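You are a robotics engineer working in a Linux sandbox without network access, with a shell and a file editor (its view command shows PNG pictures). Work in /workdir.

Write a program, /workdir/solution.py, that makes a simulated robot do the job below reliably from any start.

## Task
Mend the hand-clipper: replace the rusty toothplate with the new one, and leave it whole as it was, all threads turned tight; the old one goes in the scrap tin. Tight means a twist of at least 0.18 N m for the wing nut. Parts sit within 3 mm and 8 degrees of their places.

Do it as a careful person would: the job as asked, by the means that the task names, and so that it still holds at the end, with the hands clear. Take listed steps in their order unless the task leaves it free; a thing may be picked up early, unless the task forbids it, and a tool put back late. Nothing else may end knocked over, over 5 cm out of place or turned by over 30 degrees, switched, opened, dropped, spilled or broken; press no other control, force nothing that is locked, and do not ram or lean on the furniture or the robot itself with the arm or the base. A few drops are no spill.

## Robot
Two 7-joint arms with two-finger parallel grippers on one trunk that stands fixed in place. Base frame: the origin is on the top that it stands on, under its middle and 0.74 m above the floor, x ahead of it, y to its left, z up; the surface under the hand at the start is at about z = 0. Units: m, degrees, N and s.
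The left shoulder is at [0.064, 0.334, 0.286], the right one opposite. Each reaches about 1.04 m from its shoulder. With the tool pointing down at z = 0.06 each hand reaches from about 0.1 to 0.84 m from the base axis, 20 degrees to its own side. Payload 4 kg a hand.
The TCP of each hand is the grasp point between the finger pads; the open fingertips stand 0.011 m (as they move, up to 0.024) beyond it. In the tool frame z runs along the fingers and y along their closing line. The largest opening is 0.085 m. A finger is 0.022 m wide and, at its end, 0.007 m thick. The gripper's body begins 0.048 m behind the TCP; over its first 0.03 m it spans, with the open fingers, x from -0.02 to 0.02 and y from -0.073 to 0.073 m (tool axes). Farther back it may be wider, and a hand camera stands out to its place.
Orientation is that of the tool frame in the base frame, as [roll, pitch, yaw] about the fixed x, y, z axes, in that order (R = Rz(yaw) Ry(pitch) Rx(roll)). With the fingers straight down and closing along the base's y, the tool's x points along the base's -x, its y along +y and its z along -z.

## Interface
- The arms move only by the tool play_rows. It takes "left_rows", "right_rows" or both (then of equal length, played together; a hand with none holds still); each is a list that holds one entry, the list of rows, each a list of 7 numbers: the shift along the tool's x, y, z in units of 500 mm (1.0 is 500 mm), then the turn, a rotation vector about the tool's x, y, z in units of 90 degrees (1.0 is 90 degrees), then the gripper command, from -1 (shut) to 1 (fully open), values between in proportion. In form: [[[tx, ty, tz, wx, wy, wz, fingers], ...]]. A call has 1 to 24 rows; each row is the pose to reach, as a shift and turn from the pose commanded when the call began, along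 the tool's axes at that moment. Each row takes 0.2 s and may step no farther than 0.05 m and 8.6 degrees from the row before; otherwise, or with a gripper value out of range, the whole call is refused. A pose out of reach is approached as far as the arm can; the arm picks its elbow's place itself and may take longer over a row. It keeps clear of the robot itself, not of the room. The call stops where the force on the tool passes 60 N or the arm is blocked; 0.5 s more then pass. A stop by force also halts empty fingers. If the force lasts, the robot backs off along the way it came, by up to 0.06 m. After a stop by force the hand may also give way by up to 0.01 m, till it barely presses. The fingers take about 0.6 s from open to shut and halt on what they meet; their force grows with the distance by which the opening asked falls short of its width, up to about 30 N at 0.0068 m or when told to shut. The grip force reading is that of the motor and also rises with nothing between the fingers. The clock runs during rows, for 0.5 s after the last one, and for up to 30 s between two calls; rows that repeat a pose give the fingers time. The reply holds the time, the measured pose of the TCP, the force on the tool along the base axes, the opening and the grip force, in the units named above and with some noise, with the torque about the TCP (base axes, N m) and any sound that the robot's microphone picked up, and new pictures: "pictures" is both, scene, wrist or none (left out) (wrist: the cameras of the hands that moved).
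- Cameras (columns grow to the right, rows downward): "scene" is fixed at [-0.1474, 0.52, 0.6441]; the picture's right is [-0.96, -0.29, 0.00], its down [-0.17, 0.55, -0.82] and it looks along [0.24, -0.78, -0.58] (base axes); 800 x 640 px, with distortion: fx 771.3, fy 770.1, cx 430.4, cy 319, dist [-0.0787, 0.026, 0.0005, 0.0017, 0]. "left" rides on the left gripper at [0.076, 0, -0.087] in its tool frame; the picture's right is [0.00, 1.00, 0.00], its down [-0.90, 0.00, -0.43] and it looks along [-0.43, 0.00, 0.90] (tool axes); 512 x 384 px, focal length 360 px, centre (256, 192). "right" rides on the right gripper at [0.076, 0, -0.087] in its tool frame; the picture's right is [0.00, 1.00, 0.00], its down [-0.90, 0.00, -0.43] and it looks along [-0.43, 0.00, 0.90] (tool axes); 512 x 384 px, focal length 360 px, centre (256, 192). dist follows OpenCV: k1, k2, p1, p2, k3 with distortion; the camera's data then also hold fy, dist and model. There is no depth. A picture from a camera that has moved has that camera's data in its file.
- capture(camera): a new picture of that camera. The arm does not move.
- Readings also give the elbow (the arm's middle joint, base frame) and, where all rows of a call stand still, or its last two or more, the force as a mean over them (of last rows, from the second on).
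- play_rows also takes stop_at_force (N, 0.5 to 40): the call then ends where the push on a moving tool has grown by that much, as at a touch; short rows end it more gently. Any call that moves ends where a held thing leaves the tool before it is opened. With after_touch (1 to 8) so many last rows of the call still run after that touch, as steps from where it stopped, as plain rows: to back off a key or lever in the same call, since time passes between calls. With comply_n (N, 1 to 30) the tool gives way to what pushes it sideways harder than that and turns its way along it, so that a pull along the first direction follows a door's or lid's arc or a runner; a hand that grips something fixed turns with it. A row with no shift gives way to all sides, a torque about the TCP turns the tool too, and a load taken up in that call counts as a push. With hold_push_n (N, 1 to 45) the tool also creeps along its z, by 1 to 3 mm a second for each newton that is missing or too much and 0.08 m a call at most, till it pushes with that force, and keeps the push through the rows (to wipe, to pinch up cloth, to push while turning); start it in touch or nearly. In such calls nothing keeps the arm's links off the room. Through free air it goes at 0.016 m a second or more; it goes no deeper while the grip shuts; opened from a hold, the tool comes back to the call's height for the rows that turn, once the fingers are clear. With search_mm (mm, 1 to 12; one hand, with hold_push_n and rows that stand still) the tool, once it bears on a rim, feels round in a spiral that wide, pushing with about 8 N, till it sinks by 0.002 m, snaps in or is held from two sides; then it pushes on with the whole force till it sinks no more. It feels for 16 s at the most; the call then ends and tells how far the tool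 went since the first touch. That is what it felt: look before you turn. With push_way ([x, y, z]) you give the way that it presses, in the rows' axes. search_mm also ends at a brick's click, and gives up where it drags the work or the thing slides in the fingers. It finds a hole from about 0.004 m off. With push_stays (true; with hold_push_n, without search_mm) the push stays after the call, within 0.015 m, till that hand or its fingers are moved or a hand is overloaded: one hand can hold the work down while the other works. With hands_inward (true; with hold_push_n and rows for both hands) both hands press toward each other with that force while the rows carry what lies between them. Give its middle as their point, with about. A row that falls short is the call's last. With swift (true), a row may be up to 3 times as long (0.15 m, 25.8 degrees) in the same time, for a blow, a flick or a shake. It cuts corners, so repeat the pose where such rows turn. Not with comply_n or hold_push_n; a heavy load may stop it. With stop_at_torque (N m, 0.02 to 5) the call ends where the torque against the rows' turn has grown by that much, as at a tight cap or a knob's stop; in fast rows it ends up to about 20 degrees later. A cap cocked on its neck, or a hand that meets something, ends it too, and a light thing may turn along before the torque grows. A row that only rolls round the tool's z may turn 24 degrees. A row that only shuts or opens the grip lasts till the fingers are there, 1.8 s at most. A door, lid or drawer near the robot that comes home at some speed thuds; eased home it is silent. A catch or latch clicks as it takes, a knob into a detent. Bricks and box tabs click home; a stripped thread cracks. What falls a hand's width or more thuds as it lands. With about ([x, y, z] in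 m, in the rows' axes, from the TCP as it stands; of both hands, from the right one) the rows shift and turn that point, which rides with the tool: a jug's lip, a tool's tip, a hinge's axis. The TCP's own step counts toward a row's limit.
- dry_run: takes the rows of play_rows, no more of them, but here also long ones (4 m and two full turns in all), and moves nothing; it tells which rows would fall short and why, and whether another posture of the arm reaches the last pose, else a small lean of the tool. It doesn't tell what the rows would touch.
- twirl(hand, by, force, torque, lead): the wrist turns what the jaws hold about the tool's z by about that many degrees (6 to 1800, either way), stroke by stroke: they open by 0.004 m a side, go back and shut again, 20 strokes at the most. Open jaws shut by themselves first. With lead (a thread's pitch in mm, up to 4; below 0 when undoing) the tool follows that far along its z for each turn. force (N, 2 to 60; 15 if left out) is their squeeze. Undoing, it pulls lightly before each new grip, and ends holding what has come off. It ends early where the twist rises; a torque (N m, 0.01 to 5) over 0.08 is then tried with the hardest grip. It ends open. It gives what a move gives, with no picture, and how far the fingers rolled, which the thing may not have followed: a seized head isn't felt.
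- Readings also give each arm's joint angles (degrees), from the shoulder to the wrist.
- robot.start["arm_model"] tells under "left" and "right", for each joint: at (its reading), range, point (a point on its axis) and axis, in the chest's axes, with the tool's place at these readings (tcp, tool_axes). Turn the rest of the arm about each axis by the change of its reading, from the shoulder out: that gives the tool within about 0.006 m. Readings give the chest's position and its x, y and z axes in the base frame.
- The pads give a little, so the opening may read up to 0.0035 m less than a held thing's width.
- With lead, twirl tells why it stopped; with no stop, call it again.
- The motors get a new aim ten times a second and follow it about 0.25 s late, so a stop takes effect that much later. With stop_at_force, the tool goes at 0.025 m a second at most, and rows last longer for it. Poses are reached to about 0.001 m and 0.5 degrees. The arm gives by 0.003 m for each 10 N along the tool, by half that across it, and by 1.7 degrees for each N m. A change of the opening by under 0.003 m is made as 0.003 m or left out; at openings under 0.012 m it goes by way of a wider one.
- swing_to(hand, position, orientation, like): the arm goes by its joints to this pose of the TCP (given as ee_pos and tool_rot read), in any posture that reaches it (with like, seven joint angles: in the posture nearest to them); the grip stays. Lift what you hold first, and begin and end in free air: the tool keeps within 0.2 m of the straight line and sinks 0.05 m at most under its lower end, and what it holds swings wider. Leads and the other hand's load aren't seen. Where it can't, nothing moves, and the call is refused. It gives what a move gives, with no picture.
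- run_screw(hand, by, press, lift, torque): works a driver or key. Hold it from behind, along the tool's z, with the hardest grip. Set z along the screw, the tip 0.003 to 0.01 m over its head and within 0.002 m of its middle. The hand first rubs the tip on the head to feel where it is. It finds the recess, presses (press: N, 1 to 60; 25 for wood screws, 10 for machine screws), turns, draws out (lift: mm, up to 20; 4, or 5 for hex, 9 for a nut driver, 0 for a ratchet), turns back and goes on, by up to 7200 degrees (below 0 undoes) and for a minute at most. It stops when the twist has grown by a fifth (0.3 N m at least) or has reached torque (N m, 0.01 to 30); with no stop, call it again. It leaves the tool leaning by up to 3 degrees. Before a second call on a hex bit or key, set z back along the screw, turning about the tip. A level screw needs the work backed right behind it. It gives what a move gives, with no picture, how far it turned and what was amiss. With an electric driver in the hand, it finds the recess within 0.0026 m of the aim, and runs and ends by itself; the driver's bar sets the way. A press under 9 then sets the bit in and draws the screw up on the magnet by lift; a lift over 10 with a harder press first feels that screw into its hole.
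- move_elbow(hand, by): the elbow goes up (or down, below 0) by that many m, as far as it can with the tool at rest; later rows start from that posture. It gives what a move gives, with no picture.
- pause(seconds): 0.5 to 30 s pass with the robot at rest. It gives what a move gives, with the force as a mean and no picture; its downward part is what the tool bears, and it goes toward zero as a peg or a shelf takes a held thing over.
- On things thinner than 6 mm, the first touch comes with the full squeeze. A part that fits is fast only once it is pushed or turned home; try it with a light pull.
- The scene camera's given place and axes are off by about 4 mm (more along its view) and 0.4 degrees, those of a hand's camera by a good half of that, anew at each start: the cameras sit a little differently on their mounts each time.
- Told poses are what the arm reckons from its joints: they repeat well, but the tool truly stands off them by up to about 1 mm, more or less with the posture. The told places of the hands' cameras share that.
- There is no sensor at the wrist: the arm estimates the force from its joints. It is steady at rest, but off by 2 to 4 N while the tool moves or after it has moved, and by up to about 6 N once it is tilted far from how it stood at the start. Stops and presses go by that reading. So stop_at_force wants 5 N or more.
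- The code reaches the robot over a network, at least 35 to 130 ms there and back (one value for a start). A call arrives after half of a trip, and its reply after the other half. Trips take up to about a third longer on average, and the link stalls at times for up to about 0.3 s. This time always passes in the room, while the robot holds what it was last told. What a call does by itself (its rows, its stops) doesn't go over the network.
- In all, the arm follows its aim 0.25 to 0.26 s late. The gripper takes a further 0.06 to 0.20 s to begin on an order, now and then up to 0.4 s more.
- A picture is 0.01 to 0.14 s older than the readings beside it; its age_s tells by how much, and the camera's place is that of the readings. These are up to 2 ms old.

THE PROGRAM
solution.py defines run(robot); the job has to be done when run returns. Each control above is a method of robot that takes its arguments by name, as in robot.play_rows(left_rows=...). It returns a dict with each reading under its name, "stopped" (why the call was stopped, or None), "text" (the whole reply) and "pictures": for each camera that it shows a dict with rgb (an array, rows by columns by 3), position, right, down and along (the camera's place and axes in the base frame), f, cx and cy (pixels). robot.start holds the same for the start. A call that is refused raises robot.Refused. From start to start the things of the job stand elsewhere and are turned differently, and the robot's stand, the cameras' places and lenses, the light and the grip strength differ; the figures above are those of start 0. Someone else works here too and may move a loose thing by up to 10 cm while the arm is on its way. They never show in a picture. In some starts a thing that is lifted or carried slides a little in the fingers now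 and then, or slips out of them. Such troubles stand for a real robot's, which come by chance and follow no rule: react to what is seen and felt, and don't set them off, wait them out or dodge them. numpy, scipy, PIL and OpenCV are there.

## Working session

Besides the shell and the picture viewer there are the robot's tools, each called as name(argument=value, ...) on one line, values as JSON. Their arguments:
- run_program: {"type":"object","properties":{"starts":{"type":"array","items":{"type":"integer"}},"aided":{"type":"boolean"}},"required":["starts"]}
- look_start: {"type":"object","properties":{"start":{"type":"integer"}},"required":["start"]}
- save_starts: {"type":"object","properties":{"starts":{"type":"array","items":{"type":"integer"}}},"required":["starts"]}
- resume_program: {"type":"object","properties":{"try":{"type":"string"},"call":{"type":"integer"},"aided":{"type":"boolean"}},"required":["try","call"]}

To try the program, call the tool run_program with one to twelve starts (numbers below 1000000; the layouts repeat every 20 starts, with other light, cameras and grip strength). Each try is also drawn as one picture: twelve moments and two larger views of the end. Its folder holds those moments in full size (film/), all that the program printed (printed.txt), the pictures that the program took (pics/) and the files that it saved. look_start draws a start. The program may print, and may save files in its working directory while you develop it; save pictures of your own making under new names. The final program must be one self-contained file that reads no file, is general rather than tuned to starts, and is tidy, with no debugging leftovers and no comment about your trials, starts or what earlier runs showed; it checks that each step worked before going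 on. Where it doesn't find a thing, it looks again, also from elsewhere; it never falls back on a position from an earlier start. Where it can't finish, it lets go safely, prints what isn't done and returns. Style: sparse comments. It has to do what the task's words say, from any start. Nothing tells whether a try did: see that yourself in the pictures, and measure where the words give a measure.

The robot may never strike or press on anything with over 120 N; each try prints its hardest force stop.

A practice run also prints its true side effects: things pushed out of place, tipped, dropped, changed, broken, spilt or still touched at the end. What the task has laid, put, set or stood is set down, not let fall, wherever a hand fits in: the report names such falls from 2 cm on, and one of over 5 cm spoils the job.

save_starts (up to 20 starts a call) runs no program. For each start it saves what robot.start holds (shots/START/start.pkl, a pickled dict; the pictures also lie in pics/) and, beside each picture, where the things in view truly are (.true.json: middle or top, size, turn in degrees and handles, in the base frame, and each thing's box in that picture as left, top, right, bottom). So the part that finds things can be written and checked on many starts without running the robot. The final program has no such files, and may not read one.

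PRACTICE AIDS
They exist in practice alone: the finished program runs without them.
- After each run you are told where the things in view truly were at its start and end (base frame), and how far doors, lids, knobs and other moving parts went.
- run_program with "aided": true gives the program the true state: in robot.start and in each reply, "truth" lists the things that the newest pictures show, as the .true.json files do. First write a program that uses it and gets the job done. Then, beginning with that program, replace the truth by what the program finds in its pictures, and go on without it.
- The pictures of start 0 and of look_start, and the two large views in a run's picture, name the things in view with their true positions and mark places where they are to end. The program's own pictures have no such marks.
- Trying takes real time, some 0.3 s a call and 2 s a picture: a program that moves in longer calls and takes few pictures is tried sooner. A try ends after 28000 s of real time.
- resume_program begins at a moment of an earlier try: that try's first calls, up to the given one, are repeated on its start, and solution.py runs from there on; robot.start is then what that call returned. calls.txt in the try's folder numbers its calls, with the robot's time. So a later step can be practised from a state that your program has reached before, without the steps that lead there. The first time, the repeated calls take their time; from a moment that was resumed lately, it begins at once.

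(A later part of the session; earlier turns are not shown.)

```bash
cd /workdir; cat src/f3_find.py src/e_bench.py; cat dev/lib.py dev/sum.sh dev/lg.sh /tmp/x.py
```

```text
LEVEL, FREE = (3, 3, 0, 0, 0, 5), (3, 3, 3, 6, 6, 6)


class Finder(Mover):
    """Finds the things in the hand camera's pictures."""
    surveyed = False

    def screens(self, part):
        """The other things that may hide some of this one."""
        return [(s, T) for s, T in self.things(part) if norm(apply(T, s.middle) - part.middle) < s.radius + part.shape.radius + 40]

    def showing(self, part, picture):
        """The spring's outline shows best by its colour."""
        return picture.painted(self.bench.blueness(picture)) if part is self.spring else picture

    def miss(self, part, why):
        part.lost = True
        raise Trouble(f'the {part.name} {why}')

    def find_tin(self, pictures):
        fits = []
        for picture in pictures:
            mask = ndimage.binary_fill_holes(self.bench.red(picture) | self.bench.rusty(picture))
            mask = cv2.erode(mask.astype(np.uint8), np.ones((21, 21), np.uint8)) > 0
            fits += [fit(TIN, T, [picture], (8, 8, 0, 0, 0, 8), others=[(p.shape, p.place) for p in self.cargo()]) + (score,)
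                     for score, T in sweep(TIN, np.eye(4), picture, mask, 2, 180)]
        T, score, _ = max(fits, key=lambda f: f[1] + f[2], default=(None, 0, 0))
        if score > 0.3:
            self.tin = T
            self.bench.explain(TIN.solids, T)
        return score > 0.3

    def find_clipper(self, pictures):
        for picture in pictures:
            mask = cv2.morphologyEx(self.bench.odd(picture, 31, 12).astype(np.uint8), cv2.MORPH_CLOSE, np.ones((61, 61), np.uint8))
            for _, T in sweep(CLIPPER, np.eye(4), picture, ndimage.binary_fill_holes(mask), 3):
                T, score = fit(CLIPPER, T, [picture], (8, 8, 0, 0, 0, 8))
                if score > 0.5:
                    self.block = T
                    self.bench.explain(BLOCK.solids, T)
                    return True
        return False

    def survey(self):
        arm, idle = self.arm, self.idle
        idle.move(raised(idle.aim, max(340 - idle.aim[2, 3], 0)))
        now = bearing(idle.aim[:3, 3] - SHOULDERS['right'])
        for way in (now, -80):
            idle.move(tool_pose(SHOULDERS['right'] + turn(UP * way) @ (300, 0, 114), heading(idle.aim) + way - now))
        idle.raise_elbow()
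        arm.move(uplifted(arm.aim, 340))
        pictures = self.tour()
        self.bench = Bench(pictures)
        if not (self.find_clipper(pictures[::-1]) and self.find_tin(pictures)):
            raise Trouble('the clipper or the tin is not to be seen')
        for part in self.parts[:-1]:
            part.set(self.block)
        close = [self.view(apply(self.block, (0, -15, 40)), 215, yaw_of(self.block) + yaw) for yaw in (90, 0, 180, 255)]
        arm.mount, self.block = calibrate(BLOCK, self.block, close + pictures, (COVER, HANDLE, LEVER, PLATE, WASHER, NUT))
        for part in self.parts[:-1]:
            part.set(self.block)
            part.fitted = True
        self.spring.set(self.block, self.lever)
        self.find_tin(pictures)
        for picture in close + pictures:
            self.bench.carve(picture, [apply(T, solid) for shape, T in self.things(self.new) for solid in shape.solids])
        self.new.lost = not self.search(self.new, pictures)
        self.surveyed = True

    def strange(self, part, picture):
        """Pixels of low things other than the known ones."""
        if part is self.spring:
            return self.bench.blue(picture) & self.bench.odd(picture, 8)
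        mask = self.bench.odd(picture, 8, 2) & (self.bench.at(self.bench.widen(self.bench.heights, 15), picture.spots(8)) < 130)
        for shape, T in self.things(*self.kin(part)):
            mask &= ~picture.cover(shape.solids, T, 0)
        return mask

    def kin(self, part):
        return [part] + [p for p in self.parts if p.carrier is part]

    def search(self, part, pictures):
        """Looks all over these pictures for a part that stands on the table."""
        shape = part.shape
        fits = [fit(shape, T, [p], LEVEL) for p in pictures for _, T in sweep(shape, lying(shape, np.eye(4)), p, self.strange(part, p), 5)]
        fits = sorted([f for f in fits if f[1] > 0.45], key=lambda f: -f[1])[:8]
        fits = [fit(shape, T, pictures, LEVEL, others=self.things(part)) for T, _ in fits]
        T, score = max(fits, key=lambda f: f[1], default=(None, 0))
        if score > 0.3:
            part.set(T)
            self.bench.explain(shape.solids, T)
        return score > 0.3

    def spot(self, part, picture):
        """Looks for a part round its last known place."""
        guesses, slack, picture = [part.place], LEVEL, self.showing(part, picture)
        if not (part.fitted or part.astray):
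            mask = picture.cover([part.shape.middle + box(-7, 7, -7, 7, -1, 1)], part.place, 0)
            guesses += [T for _, T in sweep(part.shape, part.place, picture, mask, 6, 360 // len(part.turns))]
        elif part.fitted and part is self.nut:
            guesses, slack = [self.block @ flat(0, 0, z, yaw) for z in (0, 2.5, 5, 7.5) for yaw in range(0, 180, 15)], (0.1, 0.1, 2, 0, 0, 8)
        T, score = max((fit(part.shape, T, [picture], slack, others=self.screens(part)) for T in guesses), key=lambda f: f[1])
        seen = self.hued(part, T, picture) if part is self.spring else score > (0.25 if part.astray else 0.4)
        if seen:
            part.set(T, part.carrier)
        return seen

    def blobs(self, part, pictures, last):
        """Where these pictures show something that is not on the map, the nearest to the last place first."""
        found = []
        for picture in pictures:
            mask = self.strange(part, picture) & ~picture.cover(ROBOT, np.eye(4), 0)
            mask = cv2.erode(mask.astype(np.uint8), np.ones((3, 3) if part is self.spring else (9, 9), np.uint8))
            _, _, stats, middles = cv2.connectedComponentsWithStats(mask)
            for area, pixel in zip(stats[1:, cv2.CC_STAT_AREA], middles[1:]):
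                spot = picture.ground(pixel, 8)
                if 50 < area * picture.scale(spot) ** 2 < 5000 and norm(spot - picture.eye) < 700 and all(norm(spot - s) > 30 for s in found):
                    found.append(spot)
        return sorted((s for s in found if part.place is None or not self.bench.at(self.bench.heights, s)), key=lambda s: norm(s - last))

    def leads(self, part):
        """Places worth a close look, and how far round each to look."""
        last, reach = self.block[:3, 3] if part.place is None else part.middle, 15 + part.shape.radius
        last = np.array([*last[:2], min(last[2], 20)])
        for spot in self.blobs(part, [self.view(last, 360)], last)[:1]:
            yield spot, reach
        yield last, 130
        for spot in self.blobs(part, self.tour(), last)[:5]:
            yield spot, reach
        yield apply(self.block, (0, -45, 30)), 130
        yield self.tin[:3, 3], 80

    def hued(self, part, T, picture):
        """Whether the picture shows the part's colour there."""
        mask, area = picture.cover(part.shape.solids, T, 0), picture.scale(apply(T, part.shape.middle)) ** 2
        if part is self.spring:
            return self.bench.blue(picture)[mask].sum() > 0.45 * mask.sum()
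        return part.shape is not PLATE or (self.bench.rusty(picture)[mask].sum() * area > 130) == (part is self.old)

    def plausible(self, part, T, picture):
        inner = apply(T, part.shape.inner)
        buried = inner[:, 2] < -1
        for shape, S in self.things(*self.kin(part)):
            buried |= shape.depth(apply(inv(S), inner)) > 0.5
        return buried.mean() < 0.12 and self.hued(part, T, picture)

    def discern(self, part, target, reach, pictures):
        """The pose near the target, however the part leans and whatever it lies on, that best fits these pictures, and its score."""
        shape, others, shown = part.shape, self.things(*self.kin(part)), [self.showing(part, p) for p in pictures]
        under = self.bench.tops([apply(T, s) for other, T in others for s in other.solids])
        odd = self.bench.blue(pictures[0]) if part is self.spring else self.bench.odd(pictures[0], 8, 6)
        if part is self.old:
            odd &= ndimage.binary_dilation(self.bench.rusty(pictures[0]), iterations=5)
        masks = {}
        for z in (0, 32, 58):
            spots = pictures[0].spots(z + 6)
            borne = self.bench.at(under, spots) < 25 if z == 0 else self.bench.at(self.bench.widen(under, 9), spots) > z - 12
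            masks[z] = odd & borne & (norm((spots - target)[..., :2], axis=2) < reach)
        best = None, 0.0
        for attitude in part.attitudes():
            guesses = [T for z, mask in masks.items() for _, T in sweep(shape, lying(shape, attitude, z), shown[0], mask, 4, stride=3)]
            for T in guesses:
                T, score = fit(shape, T, shown[:1], FREE)
                if score > 0.3:
                    T, score = fit(shape, triangulate(shape, T, shown), shown, FREE, others=others)
                    if score > best[1] and self.plausible(part, T, pictures[0]):
                        best = T, score
            if best[1] > 0.55:
                break
        if best[0] is None:
            return best
        twins = [fit(shape, best[0] @ about(shape.middle, turn(180 * axis)), shown, FREE, others=others) for axis in np.eye(3)]
        return max([best] + [f for f in twins if self.plausible(part, f[0], pictures[0])], key=lambda f: f[1])

    def recover(self, part):
        """Finds a part that has been moved or has fallen, and how it lies."""
        for target, reach in self.leads(part):
            yaw, way, pictures = heading(self.arm.aim), np.sign(self.arm.joints[6]) or 1, []
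            for swing in (0, 65, 130):
                pictures.append(self.view(target, 225, yaw + way * swing, pictures))
            T, score = self.discern(part, target, reach, pictures)
            if score > 0.4:
                break
        else:
            part.searches += 1
            raise Trouble(f'the {part.name} is not to be seen')
        shape, part.searches = part.shape, 0
        T = min((T @ part.turned(0, roll) for roll in part.rolls), key=tilt_of)
        low = apply(T, shape.corners)[:, 2].min()
        standing = tilt_of(T) < (25 if part is self.spring else 8) and low < 2.5
        if standing:
            T = centred(shape, lying(shape, flat(0, 0, 0, yaw_of(T))), apply(T, shape.middle))
            T = fit(shape, T, [self.showing(part, p) for p in pictures], LEVEL, others=self.things(*self.kin(part)))[0]
        part.set(lying(shape, T) if low < 1.5 else T)
        self.bench.explain(shape.solids, part.place)
        part.fitted = part.sits(self.lever.place if part is self.spring else self.block, 10 if part is self.nut else 2)
        part.lost, part.faulty, part.astray = False, False, not (standing or part.fitted)
        if part is self.spring and part.fitted:
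            part.set(self.lever.place, self.lever)
        if part is self.lever and not self.sprung(pictures):
            self.spring.lost = True

    def sprung(self, pictures):
        """Whether the spring, if it is thought to ride in the lever, is seen there."""
        spring = self.spring
        if spring.carrier is not self.lever:
            return True
        spring.fitted = any(self.spot(spring, picture) for picture in pictures) and spring.sits(self.lever.place)
        spring.set(self.lever.place, self.lever if spring.fitted else None)
        return spring.fitted


POLE = np.array([(0, 0, 110), (-54, 0, 310), (-215, 0, 900)], float)
ROBOT = [cylinder(0, 0, 52, 0, 90), box(-110, 77, -32, 32, 90, 112), *(np.vstack([circle(*a, 22), circle(*b, 22)]) for a, b in zip(POLE, POLE[1:])),
         cylinder(60, 330, 58, 0, 900), cylinder(60, -330, 62, 0, 900)]
BODY = Shape([cylinder(0, 0, 46, z - 30, z, 16) for z in range(-68, -310, -40)] + [box(40, 97, -49, 49, -117, -70)], step=8).points


def hand_points(opening):
    return np.vstack([hand_shape(opening).points, BODY])


def strain(T):
    """Zero where the left arm holds this pose with ease; more near its limits, near the trunk or with a straight wrist."""
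    room, roll, elbow, wrist = posture(T)
    forearm = elbow + np.linspace(0, 1, 12)[:, None] * (wrist - elbow)
    gap = norm(np.cross(forearm - POLE[0], unit(POLE[2] - POLE[0])), axis=1).min()
    bend = np.cross(unit(wrist - elbow), T[:3, 2]) @ unit(np.cross(UP, wrist - SHOULDERS['left']))
    return max(25 - room, 0) + max(abs(roll) - 165, 0) + max(100 - gap, 0) + 60 * max(0.3 - bend, 0) * (T[2, 2] > -0.94)


def uplifted(T, z):
    """T raised toward the height z, as far as the left arm reaches."""
    least = min(posture(T)[0], 0)
    while T[2, 3] < z - 0.1 and posture(raised(T, 5))[0] > least:
        T = raised(T, min(z - T[2, 3], 5))
    return T


class Bench:
    """A map of the table: how high whatever stands on it may reach."""
    CELL, CORNER, SIZE, TALL = 3.0, np.array([-160.0, -560.0]), (300, 380), 300.0

    def __init__(self, pictures):
        tints = np.vstack([p.tint[::4, ::4].reshape(-1, 3) for p in pictures])
        self.wood = np.median(tints[tints[:, 0] > np.percentile(tints[:, 0], [10, 85]).mean()], 0)
        self.free, self.known = np.zeros((int(self.TALL) // 10, *self.SIZE), bool), np.zeros(self.SIZE, bool)
        self.centres = np.dstack([*np.indices(self.SIZE) * self.CELL + self.CORNER[:, None, None], np.zeros(self.SIZE)])
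        for picture in pictures:
            self.carve(picture)
        self.explain(ROBOT[:4], np.eye(4))

    def wooden(self, picture):
        warm, purple, light = np.moveaxis(picture.tint - self.wood, 2, 0)
        return (warm > -0.2) & (warm < 0.3) & (np.abs(purple) < 0.11) & (light > -0.9)

    def red(self, picture):
        warm, purple, _ = np.moveaxis(picture.tint - self.wood, 2, 0)
        return (warm > 0.1) & (purple > 0.4)

    def rusty(self, picture):
        warm, purple, _ = np.moveaxis(picture.tint - self.wood, 2, 0)
        return (warm > 0.2) & (purple > 0.08) & (warm - purple > -0.05)

    def blueness(self, picture):
        return cv2.morphologyEx(np.clip(self.wood[0] - picture.tint[..., 0], 0, 1).astype(np.float32), cv2.MORPH_CLOSE, np.ones((5, 5), np.uint8))

    def blue(self, picture):
        return self.blueness(picture) > 0.8

    def carve(self, picture, low=()):
        """Wherever the camera sees the bare top, the way there is free; so is the air over low solids that stand clear of all else."""
        bare = cv2.morphologyEx(self.wooden(picture).astype(np.uint8), cv2.MORPH_OPEN, np.ones((5, 5), np.uint8))
        _, labels, stats, _ = cv2.connectedComponentsWithStats(bare)
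        hand, wide_hand = (picture.cover(hand_solids(picture.width), picture.tool, grow) for grow in (2, 8))
        top = (bare > 0) & (stats[:, cv2.CC_STAT_AREA] > 0.06 * bare.size)[labels] & ~hand
        near, labels = picture.cover(low, np.eye(4), 8), cv2.connectedComponents((~top & ~wide_hand).astype(np.uint8))[1]
        alone = (np.bincount(labels.ravel(), near.ravel()) > 0.9 * np.bincount(labels.ravel()))[labels] & near & ~wide_hand
        masks = [cv2.copyMakeBorder(cv2.medianBlur(m.astype(np.uint8), 5)[1:-1, 1:-1], 1, 1, 1, 1, cv2.BORDER_CONSTANT) for m in (top, top | alone)]
        for z in range(0, int(min(self.TALL, picture.eye[2] - 60)), 10):
            self.free[z // 10] |= picture.sample(masks[z >= 90], picture.project(self.centres + UP * z)) > 0
        self.level()

    def level(self):
        """Builds up from the table what may be solid: a thing may lean, but nothing floats."""
        layer = foot = ~(self.free[0] | self.known)
        self.heights = np.zeros(self.SIZE, np.float32)
        for k, free in enumerate(self.free):
            layer = (self.widen(layer.astype(np.uint8), 6) > 0) & foot & ~free
            self.heights[layer] = 10 * (k + 1)

    def cells(self, points):
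        return np.clip(((points[..., :2] - self.CORNER) / self.CELL).round().astype(int), 0, np.array(self.SIZE) - 1)

    def at(self, relief, points):
        i = self.cells(points)
        return relief[i[..., 0], i[..., 1]]

    def tops(self, solids):
        tops = np.zeros(self.SIZE, np.float32)
        for solid in sorted(solids, key=lambda s: s[:, 2].max()):
            cv2.fillConvexPoly(tops, cv2.convexHull(self.cells(solid)[:, ::-1].astype(np.int32)), float(solid[:, 2].max()))
        return tops

    def widen(self, relief, margin):
        return cv2.dilate(relief, cv2.getStructuringElement(cv2.MORPH_ELLIPSE, (2 * round(margin / self.CELL) + 1,) * 2))

    def explain(self, solids, T):
        """A thing of known shape stands here, and is kept track of by itself from now on."""
        self.known |= self.widen(self.tops([apply(T, s) for s in solids]), 12) > 0
        self.level()

    def relief(self, things, margin):
        return self.widen(np.maximum(self.heights, self.tops(ROBOT + [apply(T, s) for shape, T in things for s in shape.solids])), margin)

    def clearance(self, relief, points):
        return (points[..., 2] - self.at(relief, points)).min()

    def odd(self, picture, z, grow=0):
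        """Pixels that show something low other than the bare top."""
        mask = cv2.dilate((~self.wooden(picture)).astype(np.uint8), np.ones((2 * grow + 1,) * 2, np.uint8)) > 0
        low = self.at(cv2.dilate(cv2.erode(self.heights, np.ones((5, 5), np.uint8)), np.ones((9, 9), np.uint8)), picture.spots(z)) < z + 110
        return mask & low & ~picture.cover(hand_solids(picture.width), picture.tool, 3)
import pickle, glob, sys, re, time
for f in sorted(glob.glob('/workdir/src/*.py')):
    exec(compile(open(f).read(), f, 'exec'))
CAL = {s: np.load(f'/workdir/dev/cal{s}.npy') for s in (5, 16)}
def mount_of(s): return pose(CAL[s][:3] * 1000, turn(np.degrees(CAL[s][3:])))
def old(name):
    f = glob.glob('/workdir/runs/' + name.replace('/', '*/') + '.pkl')[0]
    d = pickle.load(open(f, 'rb'))
    p = Picture(d['pic'], pose(d['p'] * 1000, d['R']), d['w'] * 1000)
    s = int(re.search(r'start(\d+)', f).group(1))
    if s in CAL: p.place(mount_of(s))
    p.name = name
    return p
def draw(pic, items, scale=3, crop=None, hand=False):
    im = cv2.resize(pic.rgb[..., ::-1], None, fx=scale, fy=scale, interpolation=cv2.INTER_CUBIC)
    allp = []
    for k, (shape, T) in enumerate(items):
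        idx, X, u, n = pic.edges(shape, T, [o for j, o in enumerate(items) if j != k])
        allp.append(u)
        for q in (u + 0.5) * scale - 0.5: cv2.circle(im, (int(round(q[0] * 16)), int(round(q[1] * 16))), 14, [(0, 0, 255), (0, 255, 0), (255, 0, 255)][k % 3], -1, cv2.LINE_AA, 4)
    if hand:
        h = hand_shape(pic.width); i = h.outline(apply(inv(pic.tool), pic.eye))
        for q in (pic.project(apply(pic.tool, h.points[i])) + 0.5) * scale: cv2.circle(im, (int(np.clip(q[0], -9, 9999)), int(np.clip(q[1], -9, 9999))), 2, (0, 255, 255), -1)
    if crop:
        u = np.vstack(allp[:1]); c = (u.min(0) + u.max(0)) / 2 if len(u) else pic.size / 2
        c = np.clip(c, np.array(crop) / 2, pic.size - np.array(crop) / 2)
        x0, y0 = ((c - np.array(crop) / 2) * scale).astype(int)
        im = im[y0:y0 + int(crop[1] * scale), x0:x0 + int(crop[0] * scale)].copy()
    cv2.putText(im, getattr(pic, 'name', ''), (3, 12), 0, 0.45, (0, 255, 255), 1)
    return im
def sheet(ims, cols, out='/tmp/m1.png'):
    h = max(i.shape[0] for i in ims); w = max(i.shape[1] for i in ims)
    M = np.zeros((-(-len(ims) // cols) * h, cols * w, 3), np.uint8)
    for k, im in enumerate(ims): M[k // cols * h:k // cols * h + im.shape[0], k % cols * w:k % cols * w + im.shape[1]] = im
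    cv2.imwrite(out, M)
np.set_printoptions(precision=2, suppress=True, linewidth=200)
def pk(f):
    if not f.startswith('/'): f = sorted(glob.glob('/workdir/runs/' + f.replace('/', '*/') + '*.pk'))[0]
    d = pickle.load(open(f, 'rb')); d['pic']['rgb'] = cv2.imdecode(d['pic']['rgb'], 1)
    p = Picture(d['pic'], d['tool'], d['width']); p.place(d['mount']); p.name = '/'.join(f.split('/')[-2:])[:-3]; p.d = d
    return p
def pks(run, pat=''):
    return [pk(f) for f in sorted(glob.glob(f'/workdir/runs/{run}*/*{pat}*.pk'))]
def small(p, s=0.6):
    im = cv2.resize(p.rgb[..., ::-1], None, fx=s, fy=s, interpolation=cv2.INTER_AREA); cv2.putText(im, p.name[:44], (3, 12), 0, 0.4, (0, 255, 255), 1); return im
def run_pics(r): return [pk(f) for f in sorted(glob.glob(f'/workdir/runs/{r}/*.pk'))]
def truth(P):
    out = {}
    for p in P:
        t = p.d['truth']
        for x in (t['things'] if isinstance(t, dict) else t or []): out[x['name']] = x
    return out
NAMES={'wing nut':NUT,'washer':WASHER,'head cover':COVER,'finger lever':LEVER,'thumb handle':HANDLE,'new toothplate':PLATE,'rusty toothplate':PLATE,'spring':SPRING}
def compare(P):
    for p in P:
        st=p.d['state']; tr=truth([p])
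        for n,(T,c,f) in st['parts'].items():
            t=tr.get(n.replace('washer','brass washer'))
            if t and T is not None and c=='arm':
                X=apply(T,NAMES[n].corners); print(p.name[-22:],n,'est',apply(T,NAMES[n].middle).round(1),round(yaw_of(T),1),'true',np.array(t['centre'])*1000,t['yaw'],'tilt',t['tilt'],'z',np.array(t['foot_top_z'])*1000,X[:,2].min().round(1))
class FakeRobot:
    class Refused(Exception): pass
def load(run, k):
    s = pickle.load(open(f'/workdir/runs/{run}/state{k:02d}.sv', 'rb'))
    r = FakeRobot(); r.start = dict(pictures={x: dict(position=[0, 0, 0], right=[1, 0, 0], down=[0, 1, 0], along=[0, 0, 1]) for x in ('left', 'right')})
    for x in ('left', 'right'):
        r.start.update({f'{x}_ee_pos': s['aim'][:3, 3] / 1000, f'{x}_tool_rot': Rotation.from_matrix(s['aim'][:3, :3]).as_euler('xyz', degrees=True), f'{x}_gripper_width': s['opening'] / 1000,
                        f'{x}_joint angles': [0] * 6 + [posture(s['aim'])[1]], f'{x}_contact_force': [0] * 3, f'{x}_elbow': [0] * 3, f'{x}_ft_torque': [0] * 3})
    job = Job(r); src = open('/workdir/dev/hook2.py').read(); i = src.index('def _load'); g = dict(globals(), _calls=[0], _count=[0]); exec(src[i:src.index('RESUME = None')], g); g['_load'](job, s)
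    job.path = []
    def play(poses, openings=None, **o):
        job.path += poses; job.arm.aim = job.arm.tool = poses[-1]
        if openings: job.arm.opening = job.arm.width = openings[-1]
    job.arm.play = play
    return job
def mapview(job, paths=(), s=3):
    h = job.bench.relief(job.things(), 0); im = cv2.applyColorMap(np.clip(h * 255 / 300, 0, 255).astype(np.uint8), cv2.COLORMAP_JET); im[h == 0] = 255
    im = cv2.resize(im, None, fx=s, fy=s, interpolation=cv2.INTER_NEAREST)
    for pts in paths:
        for q in (pts[:, :2] - job.bench.CORNER) / 3 * s: cv2.circle(im, (int(q[1]), int(q[0])), 1, (0, 0, 0), -1)
    return im[::-1, ::-1].copy()
def leaflet_pts(t):
    c = np.array(t['centre']) * 1000; T = flat(c[0], c[1], 0, t['yaw'])
    return T, np.array([(x, -96 + s * 152, s * 265) for x in np.linspace(-208, 208, 100) for s in np.linspace(0, 1, 40)])
def bench_of(r):
    P = [pk(f) for f in sorted(glob.glob(f'/workdir/runs/{r}/*.pk'))[:13]]
    st = P[-1].d['state']
    b = Bench(P[:7]); b.explain(BLOCK.solids, st['block']); b.explain(TIN.solids, st['tin'])
    for p in P[7:11]: b.carve(p)
    b.explain(PLATE.solids, st['parts']['new toothplate'][0])
    return b, st, P
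#!/bin/bash
for r in /workdir/runs/$1*; do echo "== $(basename $r): $(grep -c '^[0-9]' $r/log.txt) steps, last: $(grep '^[0-9]' $r/log.txt | tail -1)"
grep -h "TROUBLE\|SLID\|ODD\|truth\|discern\|askew True\|Traceback\|Error\|short\|blocked\|choose_grip" $r/log.txt | cut -c1-${W:-200}
echo "   press: $(awk '/^[0-9]/{printf " |"} / press /{printf " %s", $NF}' $r/log.txt | sed 's/\( |\)\+/ |/g')"
echo "   twist: $(grep ' twist ' $r/log.txt | awk '{printf " %s", $2}')"
done
#!/bin/bash
# lg.sh run [from step] [to step]
awk -v a=${2:-0} -v b=${3:-999} '/^[0-9]/{s=$1} s>=a && s<=b' /workdir/runs/$1/log.txt | grep -v "comes_off.*False" | cut -c1-${W:-180}

_pl2 = Arm.play
def _pl3(self, poses, openings=None, **o):
    r = _pl2(self, poses, openings, **o)
    _say('        *', _sys._getframe(2).f_code.co_name, r, 'at', self.tool[:3, 3], 'goal', poses[-1][:3, 3], 'rot', rotvec(inv(poses[-1]) @ self.tool), 'F', self.force, 'w %.1f' % self.width, self.joints, len(poses), self.reply['text'][-150:].replace('\n', ' ') if r else '')
    return r
Arm.play = _pl3
MAXT = 1
```

```bash
cd /workdir; W=230 dev/lg.sh 035_start68 | head -120; ls runs/035_start68 | tr '\n' ' ' | cut -c1-2500
```

```text
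0 find the things | call 0 t 0 cpu 1
   t37 find_tin #8  w85.3 True  
   t76 find_tin #12  w85.3 True  
   t76 search #12 new toothplate (115.7 43.7 -35.0 y96.2 t0.0) w85.3 True  
   block (240.3 -115.0 0.0 y-0.1 t0.0) mount [ 1.09 -0.47  0.2 ] [-0.13  0.11  0.06]
1 unscrew the wing nut | call 38 t 76 cpu 39
   t94 spot #13 wing nut (240.3 -115.0 -0.3 y-0.4 t0.0) w85.3 True  score 0.57
   t220 comes_off #13  w13.3 True dz 0.10 aim 107.6 
2 lay the wing nut aside | call 86 t 220 cpu 40
   t222 parking #14 wing nut (240.1 -115.5 20.9 y180.0 t0.1) w13.3 (128.0 -116.0 -70.0 y179.9 t0.0)  
      regard #15 wing nut still 0.26 slid 0.27 d [-0.01 -0.03 -0.13] [-0.01  0.17 -0.  ]  true-est [ 0.3 -0.1 -0.4] tilt 0
      play {'stop_at_force': 5} touch at [ 128.1 -116.9   28.2] goal [ 128.   -116.     20.13] F [0.2 0.8 2.6] tq [-0.05 -0.04 -0.13] q7 -71.3 []
   t229 set_down #15 wing nut (128.0 -116.0 -70.0 y179.9 t0.0) w45.2 None  
   t229 spot #16 wing nut (128.8 -117.0 -70.0 y-20.3 t0.0) w45.2 True  score 0.55
3 take off the washer | call 95 t 229 cpu 41
   t233 spot #17 washer (240.2 -114.9 0.0 y-1.8 t0.0) w85.3 True  score 0.61
   t240 pick #18 washer (240.0 -113.9 20.9 y-1.0 t0.2) w20.0 None  score 0.58
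4 lay the washer aside | call 104 t 240 cpu 41
   t241 parking #18 washer (239.8 -113.8 20.6 y-1.0 t0.2) w20.0 (140.0 -56.0 -62.0 y-1.1 t0.0)  
      regard #19 washer still 0.62 slid 0.63 d [-0.33  0.01  0.42] [ 0.01  0.05 -0.  ]  true-est [-0.5  0.1  0.1] tilt 1
      play {'stop_at_force': 5} touch at [140.3 -57.   26.2] goal [140.2  -56.54  18.5 ] F [ 0.8 -0.3  3.9] tq [ 0.06  0.04 -0.16] q7 -68.1 []
   t248 set_down #19 washer (140.0 -56.0 -62.0 y-1.1 t0.0) w34.1 None  
   t249 spot #20 washer (140.1 -57.5 -62.0 y-3.0 t0.0) w34.1 True  score 0.69
5 take off the head cover | call 114 t 249 cpu 41
   t253 spot #21 head cover (240.4 -114.8 0.0 y-0.1 t0.0) w85.3 True  score 0.71
   t260 pick #22 head cover (240.3 -114.5 24.4 y-0.2 t0.1) w42.9 None  score 0.57
6 lay the head cover aside | call 122 t 260 cpu 42
   t261 parking #22 head cover (240.3 -114.4 24.3 y-0.2 t0.2) w42.9 (236.0 -330.5 -40.0 y-0.1 t0.0)  
      regard #23 head cover still 0.61 slid 0.62 d [-0.17 -0.02  0.12] [-0.08 -0.26 -0.05]  true-est [ 0.   0.5 -0.2] tilt 1
      play {'stop_at_force': 5} touch at [ 234.9 -331.2   33.5] goal [ 235.51 -330.96   25.47] F [-0.4 -0.1  3.5] tq [ 0.16 -0.05 -0.08] q7 15.0 []
   t270 set_down #23 head cover (236.0 -330.5 -40.0 y-0.1 t0.0) w57.2 None  
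   t271 spot #24 head cover (234.9 -331.5 -40.0 y-0.5 t0.0) w57.2 True  score 0.66
7 take off the finger lever | call 132 t 271 cpu 43
   t281 spot #25 finger lever (240.4 -115.4 0.0 y0.1 t0.0) w85.3 True  score 0.57
   t292 pick #26 finger lever (239.6 -116.0 41.2 y0.3 t0.1) w9.6 None  score 0.46
8 lay the finger lever aside | call 147 t 292 cpu 43
   t294 parking #26 finger lever (239.9 -116.1 41.1 y0.2 t0.1) w9.6 (362.4 110.0 -41.5 y-29.6 t0.0)  
      regard #27 finger lever still 0.64 slid 0.66 d [-0.08  0.03  0.49] [-0.06 -0.01  0.15]  true-est [ 0.3  1.2 -0.1] tilt 0
      play {'stop_at_force': 5} touch at [353.3  58.9  26. ] goal [354.05  59.37  18.56] F [-1.1 -0.5  2.7] tq [-0.07 -0.13 -0.16] q7 -108.0 []
   t303 set_down #27 finger lever (362.4 110.0 -41.5 y-29.6 t0.0) w20.0 None  
   t304 spot #28 finger lever (362.6 109.3 -41.5 y-29.8 t0.0) w20.0 True  score 0.63
9 take off the thumb handle | call 157 t 304 cpu 44
   t307 spot #29 thumb handle (240.4 -115.4 0.0 y-0.4 t0.0) w84.8 True  score 0.63
   t317 pick #30 thumb handle (239.8 -115.6 46.8 y-0.9 t0.1) w9.6 None  score 0.49
10 lay the thumb handle aside | call 168 t 317 cpu 44
   t318 parking #30 thumb handle (239.7 -115.6 46.9 y-0.9 t0.1) w9.6 (458.2 153.1 -35.0 y-0.8 t0.0)  
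      regard #31 thumb handle still 0.60 slid 0.63 d [-0.05  0.24 -0.91] [-0.16 -1.7  -0.39]  true-est [0.3 0.9 0.4] tilt 0
      play {'stop_at_force': 5} touch at [444.6 105.8  26.5] goal [444.13 105.9   19.28] F [-0.3 -0.9  0.5] tq [ 0.    0.   -0.25] q7 -90.1 []
   t328 set_down #31 thumb handle (458.2 153.1 -35.0 y-0.8 t0.0) w20.0 None  
   t329 spot #32 thumb handle (459.6 152.2 -35.0 y-0.6 t0.0) w20.0 True  score 0.67
11 take off the rusty toothplate | call 179 t 329 cpu 46
   t333 spot #33 rusty toothplate (240.0 -115.0 0.0 y-0.1 t0.0) w84.8 True  score 0.48
   t338 pick #34 rusty toothplate (239.3 -115.2 10.2 y-0.1 t0.2) w12.0 None  score 0.33
12 put the rusty toothplate in the tin | call 187 t 338 cpu 46
   t342 find_tin #35  w12.0 False  
   t345 find_tin #36  w12.0 True  
      regard #37 rusty toothplate still 0.38 slid 0.41 d [ 0.17  0.03 -0.51] [-0.15 -0.51  0.05]  true-est [ 0.6 -0.1  0.1] tilt 0
      play {'stop_at_force': 5} touch at [252.5  78.   34.3] goal [252.57  77.99  27.09] F [-0.4 -1.1  1.9] tq [ 0.14 -0.12 -0.07] q7 -118.0 []
   t352 set_down #37 rusty toothplate (252.0 59.4 -30.9 y0.0 t0.1) w23.9 None  
   t354 find_tin #38  w85.3 True  
   t354 check_tin #38  w85.3 None  
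13 pick up the new toothplate | call 201 t 354 cpu 51
   t357 choose_grip #38 new toothplate (115.7 43.7 -35.0 y96.2 t0.0) w85.3 (106.6 42.8 32.1 y-173.8 t158.0)   pinch 11.6 lean [-2.36 21.87  0.  ]
   t360 spot #39 new toothplate (114.9 43.8 -35.0 y96.4 t0.0) w85.3 True  score 0.60
   t360 choose_grip #39 new toothplate (114.9 43.8 -35.0 y96.4 t0.0) w85.3 (105.8 42.8 32.1 y-173.6 t158.0)   pinch 11.6 lean [-2.46 21.86  0.  ]
   t371 pick #40 new toothplate (114.2 45.0 -23.3 y98.0 t0.2) w12.0 None  score 0.49
14 lay the new toothplate aside | call 214 t 371 cpu 52
   t372 parking #40 new toothplate (114.1 44.9 -23.2 y98.0 t0.3) w12.0 (149.1 54.9 -35.0 y97.8 t0.0)  
      regard #41 new toothplate still 0.66 slid 0.67 d [-0.12  0.01  0.13] [-0.06 -0.21  0.02]  true-est [-0.4  0.5  0.7] tilt 1
      play {'stop_at_force': 5} touch at [140.2  52.8  32.4] goal [140.29  53.16  24.81] F [-0.8 -0.6  4.4] tq [-0.18 -0.35 -0.08] q7 -34.6 []
   t380 set_down #41 new toothplate (149.1 54.9 -35.0 y97.8 t0.0) w23.9 None  
   t381 spot #42 new toothplate (149.3 53.5 -35.0 y96.0 t0.0) w23.9 True  score 0.60
15 pick up the new toothplate | call 224 t 381 cpu 52
   t384 spot #43 new toothplate (149.2 53.4 -35.0 y95.9 t0.0) w84.8 True  score 0.59
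   t384 choose_grip #43 new toothplate (149.2 53.4 -35.0 y95.9 t0.0) w84.8 (136.0 52.1 31.7 y-174.1 t168.0)   pinch 11.6 lean [-1.24 11.94  0.  ]
   t392 pick #44 new toothplate (148.4 54.3 -22.7 y96.5 t0.1) w12.0 None  score 0.55
16 lay the new toothplate aside | call 234 t 392 cpu 53
   t393 parking #44 new toothplate (148.4 54.4 -22.9 y96.5 t0.2) w12.0 (149.2 54.4 -35.0 y96.6 t0.0)  
      regard #45 new toothplate still 0.66 slid 0.66 d [-0.06  0.01  0.18] [-0.03  0.74 -0.02]  true-est [ 0.6  0.6 -0.1] tilt 1
      play {'stop_at_force': 5} touch at [136.3  53.2  32. ] goal [136.33  52.58  24.36] F [-1.5 -0.8  2.9] tq [-0.02 -0.21 -0.12] q7 -46.7 []
   t399 set_down #45 new toothplate (149.2 54.4 -35.0 y96.6 t0.0) w23.9 None  
   t400 spot #46 new toothplate (149.4 54.0 -35.0 y95.8 t0.0) w23.9 True  score 0.61
17 pick up the new toothplate | call 243 t 400 cpu 53
   t403 spot #47 new toothplate (149.4 54.1 -35.0 y95.8 t0.0) w85.3 True  score 0.60
   t414 pick #48 new toothplate (149.3 54.0 -22.8 y95.7 t0.1) w12.0 None  score 0.48
18 put on the new toothplate | call 256 t 414 cpu 54
      block 0.74 [-0.16  0.17] 0.02
      regard #49 new toothplate still 0.52 slid 0.56 d [-0.01 -0.08 -0.01] [ 0.37 -0.12 -0.09]  true-est [ 0.2 -0.6 -0.1] tilt 0
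      block 0.73 [ 0.06 -0.2 ] -0.02
      regard #50 new toothplate still 0.50 slid 0.55 d [-0.17 -0.05 -0.72] [-0.02  1.85  0.12]  true-est [ 0.1 -0.4 -0.1] tilt 0
      play {'stop_at_force': 5} touch at [240.4 -96.4  65.6] goal [240.04 -96.96  65.2 ] F [-0.7 -0.1  1.7] tq [-0.04 -0.18 -0.15] q7 16.6 []
      play {'stop_at_force': 5} None at [240.4 -96.4  65.6] goal [240.04 -96.96  63.2 ] F [-1.2  0.9  5.7] tq [ 0.04 -0.15 -0.14] q7 16.5 []
   t429 press #50  w12.0 0.40  
      play {'stop_at_force': 5} None at [240.4 -96.4  65.6] goal [240.04 -95.96  63.2 ] F [-1.1  0.9  5.4] tq [ 0.04 -0.14 -0.16] q7 16.5 []
   t431 press #50  w12.0 0.40  
   t435 spot #51 new toothplate (240.5 -115.0 0.0 y-0.3 t0.0) w85.3 True  score 0.55
19 pick up the thumb handle | call 276 t 435 cpu 54
   t444 spot #52 thumb handle (459.5 152.3 -35.0 y-0.6 t0.0) w85.3 True  score 0.66
   t454 pick #53 thumb handle (459.2 152.7 -22.3 y-0.7 t0.1) w9.6 None  score 0.64
20 put on the thumb handle | call 290 t 454 cpu 55
      askew False elbow off 68 roll off 23 [ 45.5  41.2  23.  106.8 -25.1  37.1 -79.3] (444.8 105.9 38.2 y-108.1 t179.9)
      block 0.80 [-0.01 -0.19] -0.01
      regard #54 thumb handle still 0.45 slid 0.51 d [-0.18 -0.19  1.25] [0.19 1.04 0.46]  true-est [-0.3  0.9  0.2] tilt 0
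      block 0.80 [-0.08 -0.37] 0.03
      regard #55 thumb handle still 0.48 slid 0.53 d [-0.1  -0.24  1.35] [0.2  1.38 0.48]  true-est [ 0.1  1.4 -0.5] tilt 0
      play {'stop_at_force': 5} None at [ 226.2 -162.6   96.3] goal [ 226.38 -162.72   96.67] F [-0.7 -0.8  1.2] tq [ 0.2  -0.01 -0.1 ] q7 -127.0 []
      play {'stop_at_force': 8} None at [ 226.1 -162.1   64. ] goal [ 226.38 -162.72   63.67] F [-1.7 -0.7  2.5] tq [ 0.25 -0.22 -0.13] q7 -125.9 []
      play {'stop_at_force': 5} touch at [ 226.3 -162.2   62.6] goal [ 226.38 -162.72   58.67] F [-1.4 -0.5  2.5] tq [ 0.11 -0.15 -0.14] q7 -125.7 []
   t471 press #55  w9.6 1.93  
      play {'stop_at_force': 5} touch at [ 226.  -162.9   62. ] goal [ 226.37 -163.82   58.67] F [-0.9 -1.2  2.3] tq [ 0.09 -0.15 -0.15] q7 -125.5 []
   t473 press #55  w9.6 1.33  
      play {'stop_at_force': 5} None at [ 225.8 -162.5   61.1] goal [ 225.28 -162.72   58.67] F [-1.7  0.1  5.2] tq [ 0.09 -0.23 -0.17] q7 -125.2 []
   t475 press #55  w9.6 0.43  
      play {'stop_at_force': 5} None at [ 225.9 -163.    61. ] goal [ 226.37 -163.42   58.67] F [-2.5  1.4  5.8] tq [-0.05 -0.04 -0.06] q7 -125.4 []
   t477 press #55  w9.6 0.33  
   t481 spot #56 thumb handle (240.9 -115.9 0.0 y-0.2 t0.0) w84.8 True  score 0.58
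21 pick up the finger lever | call 315 t 481 cpu 56
   t484 spot #57 finger lever (362.6 109.5 -41.5 y-29.9 t0.0) w84.8 True  score 0.63
   t492 pick #58 finger lever (361.6 110.0 -29.3 y-29.5 t0.1) w9.6 None  score 0.56
22 put on the finger lever | call 325 t 492 cpu 57
001_tour-survey.pk 002_tour-survey.pk 003_tour-survey.pk 004_tour-survey.pk 005_tour-survey.pk 006_tour-survey.pk 007_tour-survey.pk 008_tour-survey.pk 009_view-survey.pk 010_view-survey.pk 011_view-survey.pk 012_view-survey.pk 013_reach_for-grasp_nut.pk 014_unscrew-attempt.pk 015_set_down-f.pk 016_park-attempt.pk 017_reach_for-pick.pk 018_pick-f.pk 019_set_down-f.pk 020_park-attempt.pk 021_reach_for-pick.pk 022_pick-f.pk 023_set_down-f.pk 024_park-attempt.pk 025_reach_for-pick.pk 026_pick-f.pk 027_set_down-f.pk 028_park-attempt.pk 029_reach_for-pick.pk 030_pick-f.pk 031_set_down-f.pk 032_park-attempt.pk 033_reach_for-pick.pk 034_pick-f.pk 035_scrap-attempt.pk 036_view-look_at_tin.pk 037_set_down-f.pk 038_view-look_at_tin.pk 039_reach_for-pick.pk 040_pick-f.pk 041_set_down-f.pk 042_park-attempt.pk 043_reach_for-pick.pk 044_pick-f.pk 045_set_down-f.pk 046_park-attempt.pk 047_reach_for-pick.pk 048_pick-f.pk 049_sight-entries.pk 050_sight-entries.pk 051_put_on-attempt.pk 052_reach_for-pick.pk 053_pick-f.pk 054_sight-entries.pk 055_sight-entries.pk 056_put_on-attempt.pk 057_reach_for-pick.pk 058_pick-f.pk 059_sight-entries.pk 060_sight-entries.pk 061_put_on-attempt.pk 062_reach_for-pick.pk 063_pick-f.pk 064_sight-entries.pk 065_sight-entries.pk 066_sight-entries.pk 067_sight-entries.pk 068_sight-entries.pk 069_sight-entries.pk 070_sight-entries.pk 071_sight-entries.pk 072_sight-entries.pk 073_sight-entries.pk 074_set_down-f.pk 075_park-attempt.pk 076_reach_for-pick.pk 077_pick-f.pk 078_sight-entries.pk 079_sight-entries.pk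 080_sight-entries.pk 081_sight-entries.pk 082_sight-entries.pk 083_sight-entries.pk 084_sight-entries.pk 085_sight-entries.pk 086_sight-entries.pk 087_sight-entries.pk 088_set_down-f.pk 089_park-attempt.pk 090_reach_for-pick.pk 091_pick-f.pk 092_sight-entries.pk 093_sight-entries.pk 094_sight-entries.pk 095_sight-entries.pk 096_sight-entries.pk 097_sight-entries.pk 098_sight-entries.pk 099_sight-entries.pk 100_sight-entries.pk 101_sight-entries.pk 102_set_down-f.pk 103_park-attempt.pk 104_reach_for-pick.pk 105_pick-f.pk 106_sight-entries.pk 107_sight-entries.pk 108_sight-entries.pk 109_sight-entries.pk 110_sight-entries.pk 111_sight-entries.pk 112_sight-entries.pk 113_sight-entries.pk 114_sight-entries.pk 115_sight-entries.pk 116_set_down-f.pk 117_park-attempt.pk 118_reach_for-pick.pk 119_pick-f.pk 120_sight-entries.pk 121_sight-entries.pk 122_sight-entries.pk 123_sight-entries.pk 124_sight-entries.pk 125_sight-entries.pk 126_sight-entries.p
```

```bash
cd /workdir; cat dev/hook.py dev/hook2.py; grep -n "cover" runs/036_start68/log.txt | head
```

```text
import pickle as _pickle, sys as _sys
np.set_printoptions(precision=2, suppress=True, linewidth=200)
_count = [0]; _last = [None]
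_picture = Arm.picture
def _logged(self):
    real, got = self.robot, {}
    class Tap:
        def capture(_, **k):
            got.update(real.capture(**k)); return got
    self.robot = Tap(); p = _picture(self); self.robot = real; _count[0] += 1; _last[0] = got.get('truth')
    who = _sys._getframe(1).f_code.co_name + '-' + _sys._getframe(2).f_code.co_name
    p.name = f'{_count[0]:03d}_{who}'
    d = dict(got['pictures'][self.side]); d['rgb'] = cv2.imencode('.png', d['rgb'])[1]
    _pickle.dump(dict(pic=d, tool=self.tool, width=self.width, mount=self.mount, truth=got.get('truth'), t=self.reply['t'], state=_state()), open(p.name.replace('<', '').replace('>', '') + '.pk', 'wb'))
    return p
_state = lambda: None
Arm.picture = _logged
_play = Arm.play
def _played(self, poses, openings=None, **o):
    try: r = _play(self, poses, openings, **o)
    except Slipped:
        print('   SLIP at', self.tool[:3, 3], 't', self.reply['t']); raise
    if r in ('short', 'blocked'): print('   ', r, self.tool[:3, 3], 't', self.reply['t'], [l[:170] for l in self.reply['text'].split('\n') if 'reach' in l or 'stopped' in l][:1])
    return r
Arm.play = _played


import time as _time, traceback as _tb
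_job = [None]
def _state():
    j = _job[0]
    if j is None: return None
    return dict(block=j.block, tin=j.tin, parts={p.name: (p.place, 'arm' if p.carrier is j.arm else p.carrier and p.carrier.name, p.fitted) for p in j.parts},
                flags={p.name: (p.faulty, p.lost) for p in j.parts}, more={p.name: dict(astray=p.astray, slid=p.slid, failures=p.failures, searches=p.searches) for p in j.parts}, pinch={p.name: (p.pinches + p.others).index(p.pinch) for p in j.parts}, straight=j.straight, tight=j.tight, scrapped=j.scrapped)
def _p(T): return 'None' if T is None else '(%.1f %.1f %.1f y%.1f t%.1f)' % (*T[:3, 3], yaw_of(T), angle(T[:3, 2], UP))
_log = open('log.txt', 'w')
def _say(*a): print(*a, file=_log, flush=True)
_fit = fit; _fits = []
def fit(shape, T, pictures, *a, **k):
    R = _fit(shape, T, pictures, *a, **k); _fits.append(R); del _fits[:-40]
    if _sys._getframe(1).f_code.co_name == 'sight': _say('      block', '%.2f' % R[1], (R[0] - T)[:2, 3], '%.2f' % (yaw_of(R[0]) - yaw_of(T)))
    return R
_regard = Job.regard
def _regard1(self, part, picture):
    T = part.place; del _fits[:]; r = _regard(self, part, picture); best = max(_fits[1:], key=lambda f: f[1]); D = inv(self.arm.tool)
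    tip = apply(inv(T), apply(self.arm.tool, (0, 0, 20)))
    tr = [t for t in (_last[0] or []) if t['name'].endswith(part.name)]
    _say('      regard #%d' % _count[0], part.name, 'still %.2f slid %.2f' % (_fits[0][1], best[1]), 'd', apply(D @ best[0], tip) - (0, 0, 20), rotvec(D @ best[0] @ inv(T) @ self.arm.tool), 'SLID' if not np.allclose(T, part.place) else '',
         *(['true-est', np.round(np.array(tr[0]['centre']) * 1000 - part.middle, 1), 'tilt', tr[0]['tilt']] if tr else []))
    return r
Job.regard = _regard1
def _trace(cls, name):
    real = getattr(cls, name)
    def f(self, *a, **k):
        del _fits[:]; r = real(self, *a, **k)
        part = a[0] if a and isinstance(a[0], Part) else None
        if name == 'choose_grip' and norm(lean(r)) < 1: return r
        _say('   t%.0f' % self.arm.reply['t'], name, '#%d' % _count[0], part.name + ' ' + _p(part.place) if part else '', 'w%.1f' % self.arm.width, _p(r) if isinstance(r, np.ndarray) else '%.2f' % r if isinstance(r, float) else r, 'dz %.2f aim %.1f' % (self.arm.tool[2, 3] - self.arm.aim[2, 3], self.arm.aim[2, 3]) if name == 'comes_off' else '', 'score %.2f' % max(f[1] for f in _fits) if name in ('spot', 'pick') and _fits else '', *(['fitted', part.fitted, 'astray', part.astray] if name == 'recover' else ['pinch', part.pinch.width, 'lean', lean(r)] if name == 'choose_grip' else []))
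        return r
    setattr(cls, name, f)
for _n in 'spot search pick parking set_down recover comes_off check_tin find_tin press choose_grip'.split(): _trace(Job, _n)
_discern = Job.discern
def _discern1(self, part, target, reach, pictures):
    t0 = _time.process_time(); T, score = _discern(self, part, target, reach, pictures)
    tr = [t for t in (_last[0] or []) if t['name'].endswith(part.name)]
    _say('      discern #%d' % _count[0], part.name, target, reach, 'score %.2f' % score, 'cpu %.0f' % (_time.process_time() - t0), *([] if T is None else [apply(T, part.shape.middle), 'yaw %.0f tilt %.0f' % (yaw_of(T), tilt_of(T))]), *[(t['centre'], t['yaw'], t['tilt'], t['foot_top_z']) for t in tr])
    _pickle.dump(dict(name=part.name, target=target, reach=reach, count=_count[0], state=_state(), T=T, score=score), open('discern%03d.dc' % _count[0], 'wb'))
    return T, score
Job.discern = _discern1
_played0 = Arm.play
def _played1(self, poses, openings=None, **o):
    r = _played0(self, poses, openings, **o)
    if r or (o and o.get('stop_at_force') not in (15, 7)  and _sys._getframe(2).f_code.co_name != 'approach'): _say('      play', o, r, 'at', self.tool[:3, 3], 'goal', poses[-1][:3, 3], 'F', self.force, 'tq', self.torque, 'q7', self.joints[6], [l[:100] for l in self.reply['text'].split('\n') if 'sound' in l or 'heard' in l])
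    return r
Arm.play = _played1
_calls = [0]
class _Counted:
    def __init__(self, robot):
        self.r = robot; self.start = robot.start if 'left_ee_pos' in robot.start and not RESUME else dict(robot.pause(seconds=0.5), pictures={s: dict(position=[0, 0, 0], right=[1, 0, 0], down=[0, 1, 0], along=[0, 0, 1]) for s in ('left', 'right')})
    def __getattr__(self, n):
        v = getattr(self.r, n)
        if n in ('start', 'Refused'): return v
        def f(*a, **k):
            _calls[0] += 1; return v(*a, **k)
        return f
def _save(job, k):
    s = dict(_state(), free=np.packbits(job.bench.free), known=job.bench.known, wood=job.bench.wood, mount=job.arm.mount, lens=job.arm.lens, aim=job.arm.aim, opening=job.arm.opening, call=_calls[0], step=k, count=_count[0])
    _pickle.dump(s, open(f'state{k:02d}.sv', 'wb'))
def _load(job, s):
    job.block, job.tin, job.arm.mount = s['block'], s['tin'], s['mount']
    b = job.bench = Bench.__new__(Bench); b.wood, b.known = s['wood'], s['known']; b.free = np.unpackbits(s['free']).reshape(30, *b.SIZE) > 0; b.level()
    b.centres = np.dstack([*np.indices(b.SIZE) * b.CELL + b.CORNER[:, None, None], np.zeros(b.SIZE)])
    by = {p.name: p for p in job.parts}; by['arm'] = job.arm
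    for p in job.parts:
        place, c, p.fitted = s['parts'][p.name]
        if place is not None: p.set(place, by.get(c))
    for p in job.parts:
        p.faulty, p.lost = s['flags'][p.name]
        if 'more' in s: p.__dict__.update(s['more'][p.name]); p.pinch = (p.pinches + p.others)[s['pinch'][p.name]]
    job.straight, job.tight, job.scrapped, job.surveyed, job.arm.lens = s['straight'], s['tight'], s['scrapped'], True, s['lens']
    job.arm.aim, job.arm.opening = s['aim'], s['opening']; _calls[0] = s['call'] + 1; _count[0] = s['count']
RESUME = None
_k = [0]; _t0 = [0]
class _Stop(Exception): pass
_next = Job.next_step
def _next1(job):
    if job.surveyed: _save(job, _k[0])
    if _k[0] == 1: _say('   block', _p(job.block), 'mount', job.arm.mount[:3, 3], rotvec(job.arm.mount))
    if _k[0] == globals().get('STOP'): raise _Stop()
    s = _next(job); _say(_k[0], s and s[0], '| call', _calls[0], 't %.0f' % job.arm.reply['t'], 'cpu %.0f' % _time.process_time()); _k[0] += 1
    return s
Job.next_step = _next1
_mend = Job.mend; _troubles = [0]
def _mend1(job, trouble):
    _say('   TROUBLE', repr(trouble), 'call', _calls[0], 'at', _p(job.arm.tool), (_tb.format_tb(trouble.__traceback__) or [''])[-1].split('\n')[0][-30:])
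    held = job.cargo(); _mend(job, trouble); _troubles[0] += 1
    if isinstance(trouble, Slipped):
        job.arm.picture()
        _say('   truth', [(t['name'], t.get('centre'), t['yaw'], t.get('tilt'), t.get('foot_top_z')) for t in _last[0] or [] if any(t['name'].endswith(p.name) for p in held)])
    if _troubles[0] >= globals().get('MAXT', 6) or 'not to be seen' in str(trouble): raise _Stop()
Job.mend = _mend1
_askew = Arm.askew
def _askew1(self):
    r = _askew(self); _, roll, elbow, _ = posture(self.tool); d = norm(self.elbow - elbow), wrap(self.joints[6] - roll)
    if r or d[0] > 60 or abs(d[1]) > 25: _say('      askew', r, 'elbow off %.0f roll off %.0f' % d, self.joints, _p(self.tool))
    return r
Arm.askew = _askew1
_shut = Job.shut
def _shut1(self, part):
    if not self.arm.opening and abs(self.arm.width - part.pinch.width + 0.7) > 3: _say('      ODD WIDTH before shut', self.arm.width)
    return _shut(self, part)
Job.shut = _shut1
_twist = Arm.twist
def _twist1(self):
    r = _twist(self); _say('      twist %.2f' % r, 'h %.0f' % heading(self.tool), 'z %.1f' % self.tool[2, 3], 'w %.1f' % self.width); return r
Arm.twist = _twist1
def run(robot):
    job = _job[0] = Job(_Counted(robot))
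    if RESUME:
        import base64, zlib
        s = _pickle.loads(zlib.decompress(base64.b64decode(RESUME))); _load(job, s); _k[0] = s['step']
    try:
        job.work(); print('steps', _k[0])
    except _Stop:
        print('stopped at', _k[0])
        if 'extra' in globals(): extra(job)
    except Exception as e:
        _say(_tb.format_exc()); print('CRASH', _k[0], repr(e), 'call', _calls[0])
1:23 pick up the head cover | call 344 t 512 cpu 1
3:   t516 spot #62 head cover (234.9 -331.8 -40.0 y-0.4 t0.0) w85.3 True  score 0.76
12:   t524 pick #63 head cover (234.0 -332.4 -27.5 y-0.2 t0.1) w42.9 None  score 0.67
13:24 put on the head cover | call 354 t 524 cpu 2
18:      regard #64 head cover still 0.72 slid 0.73 d [ 0.07  0.04 -0.11] [-0.03 -0.01 -0.06]  true-est [ 0.1  0.9 -0.2] tilt 0
21:      regard #65 head cover still 0.73 slid 0.73 d [ 0.1   0.04 -0.13] [ 0.01  0.05 -0.06]  true-est [ 0.2  0.8 -0.3] tilt 0
41:   t545 spot #66 head cover (241.1 -115.2 0.0 y0.1 t0.0) w85.3 True  score 0.73
```

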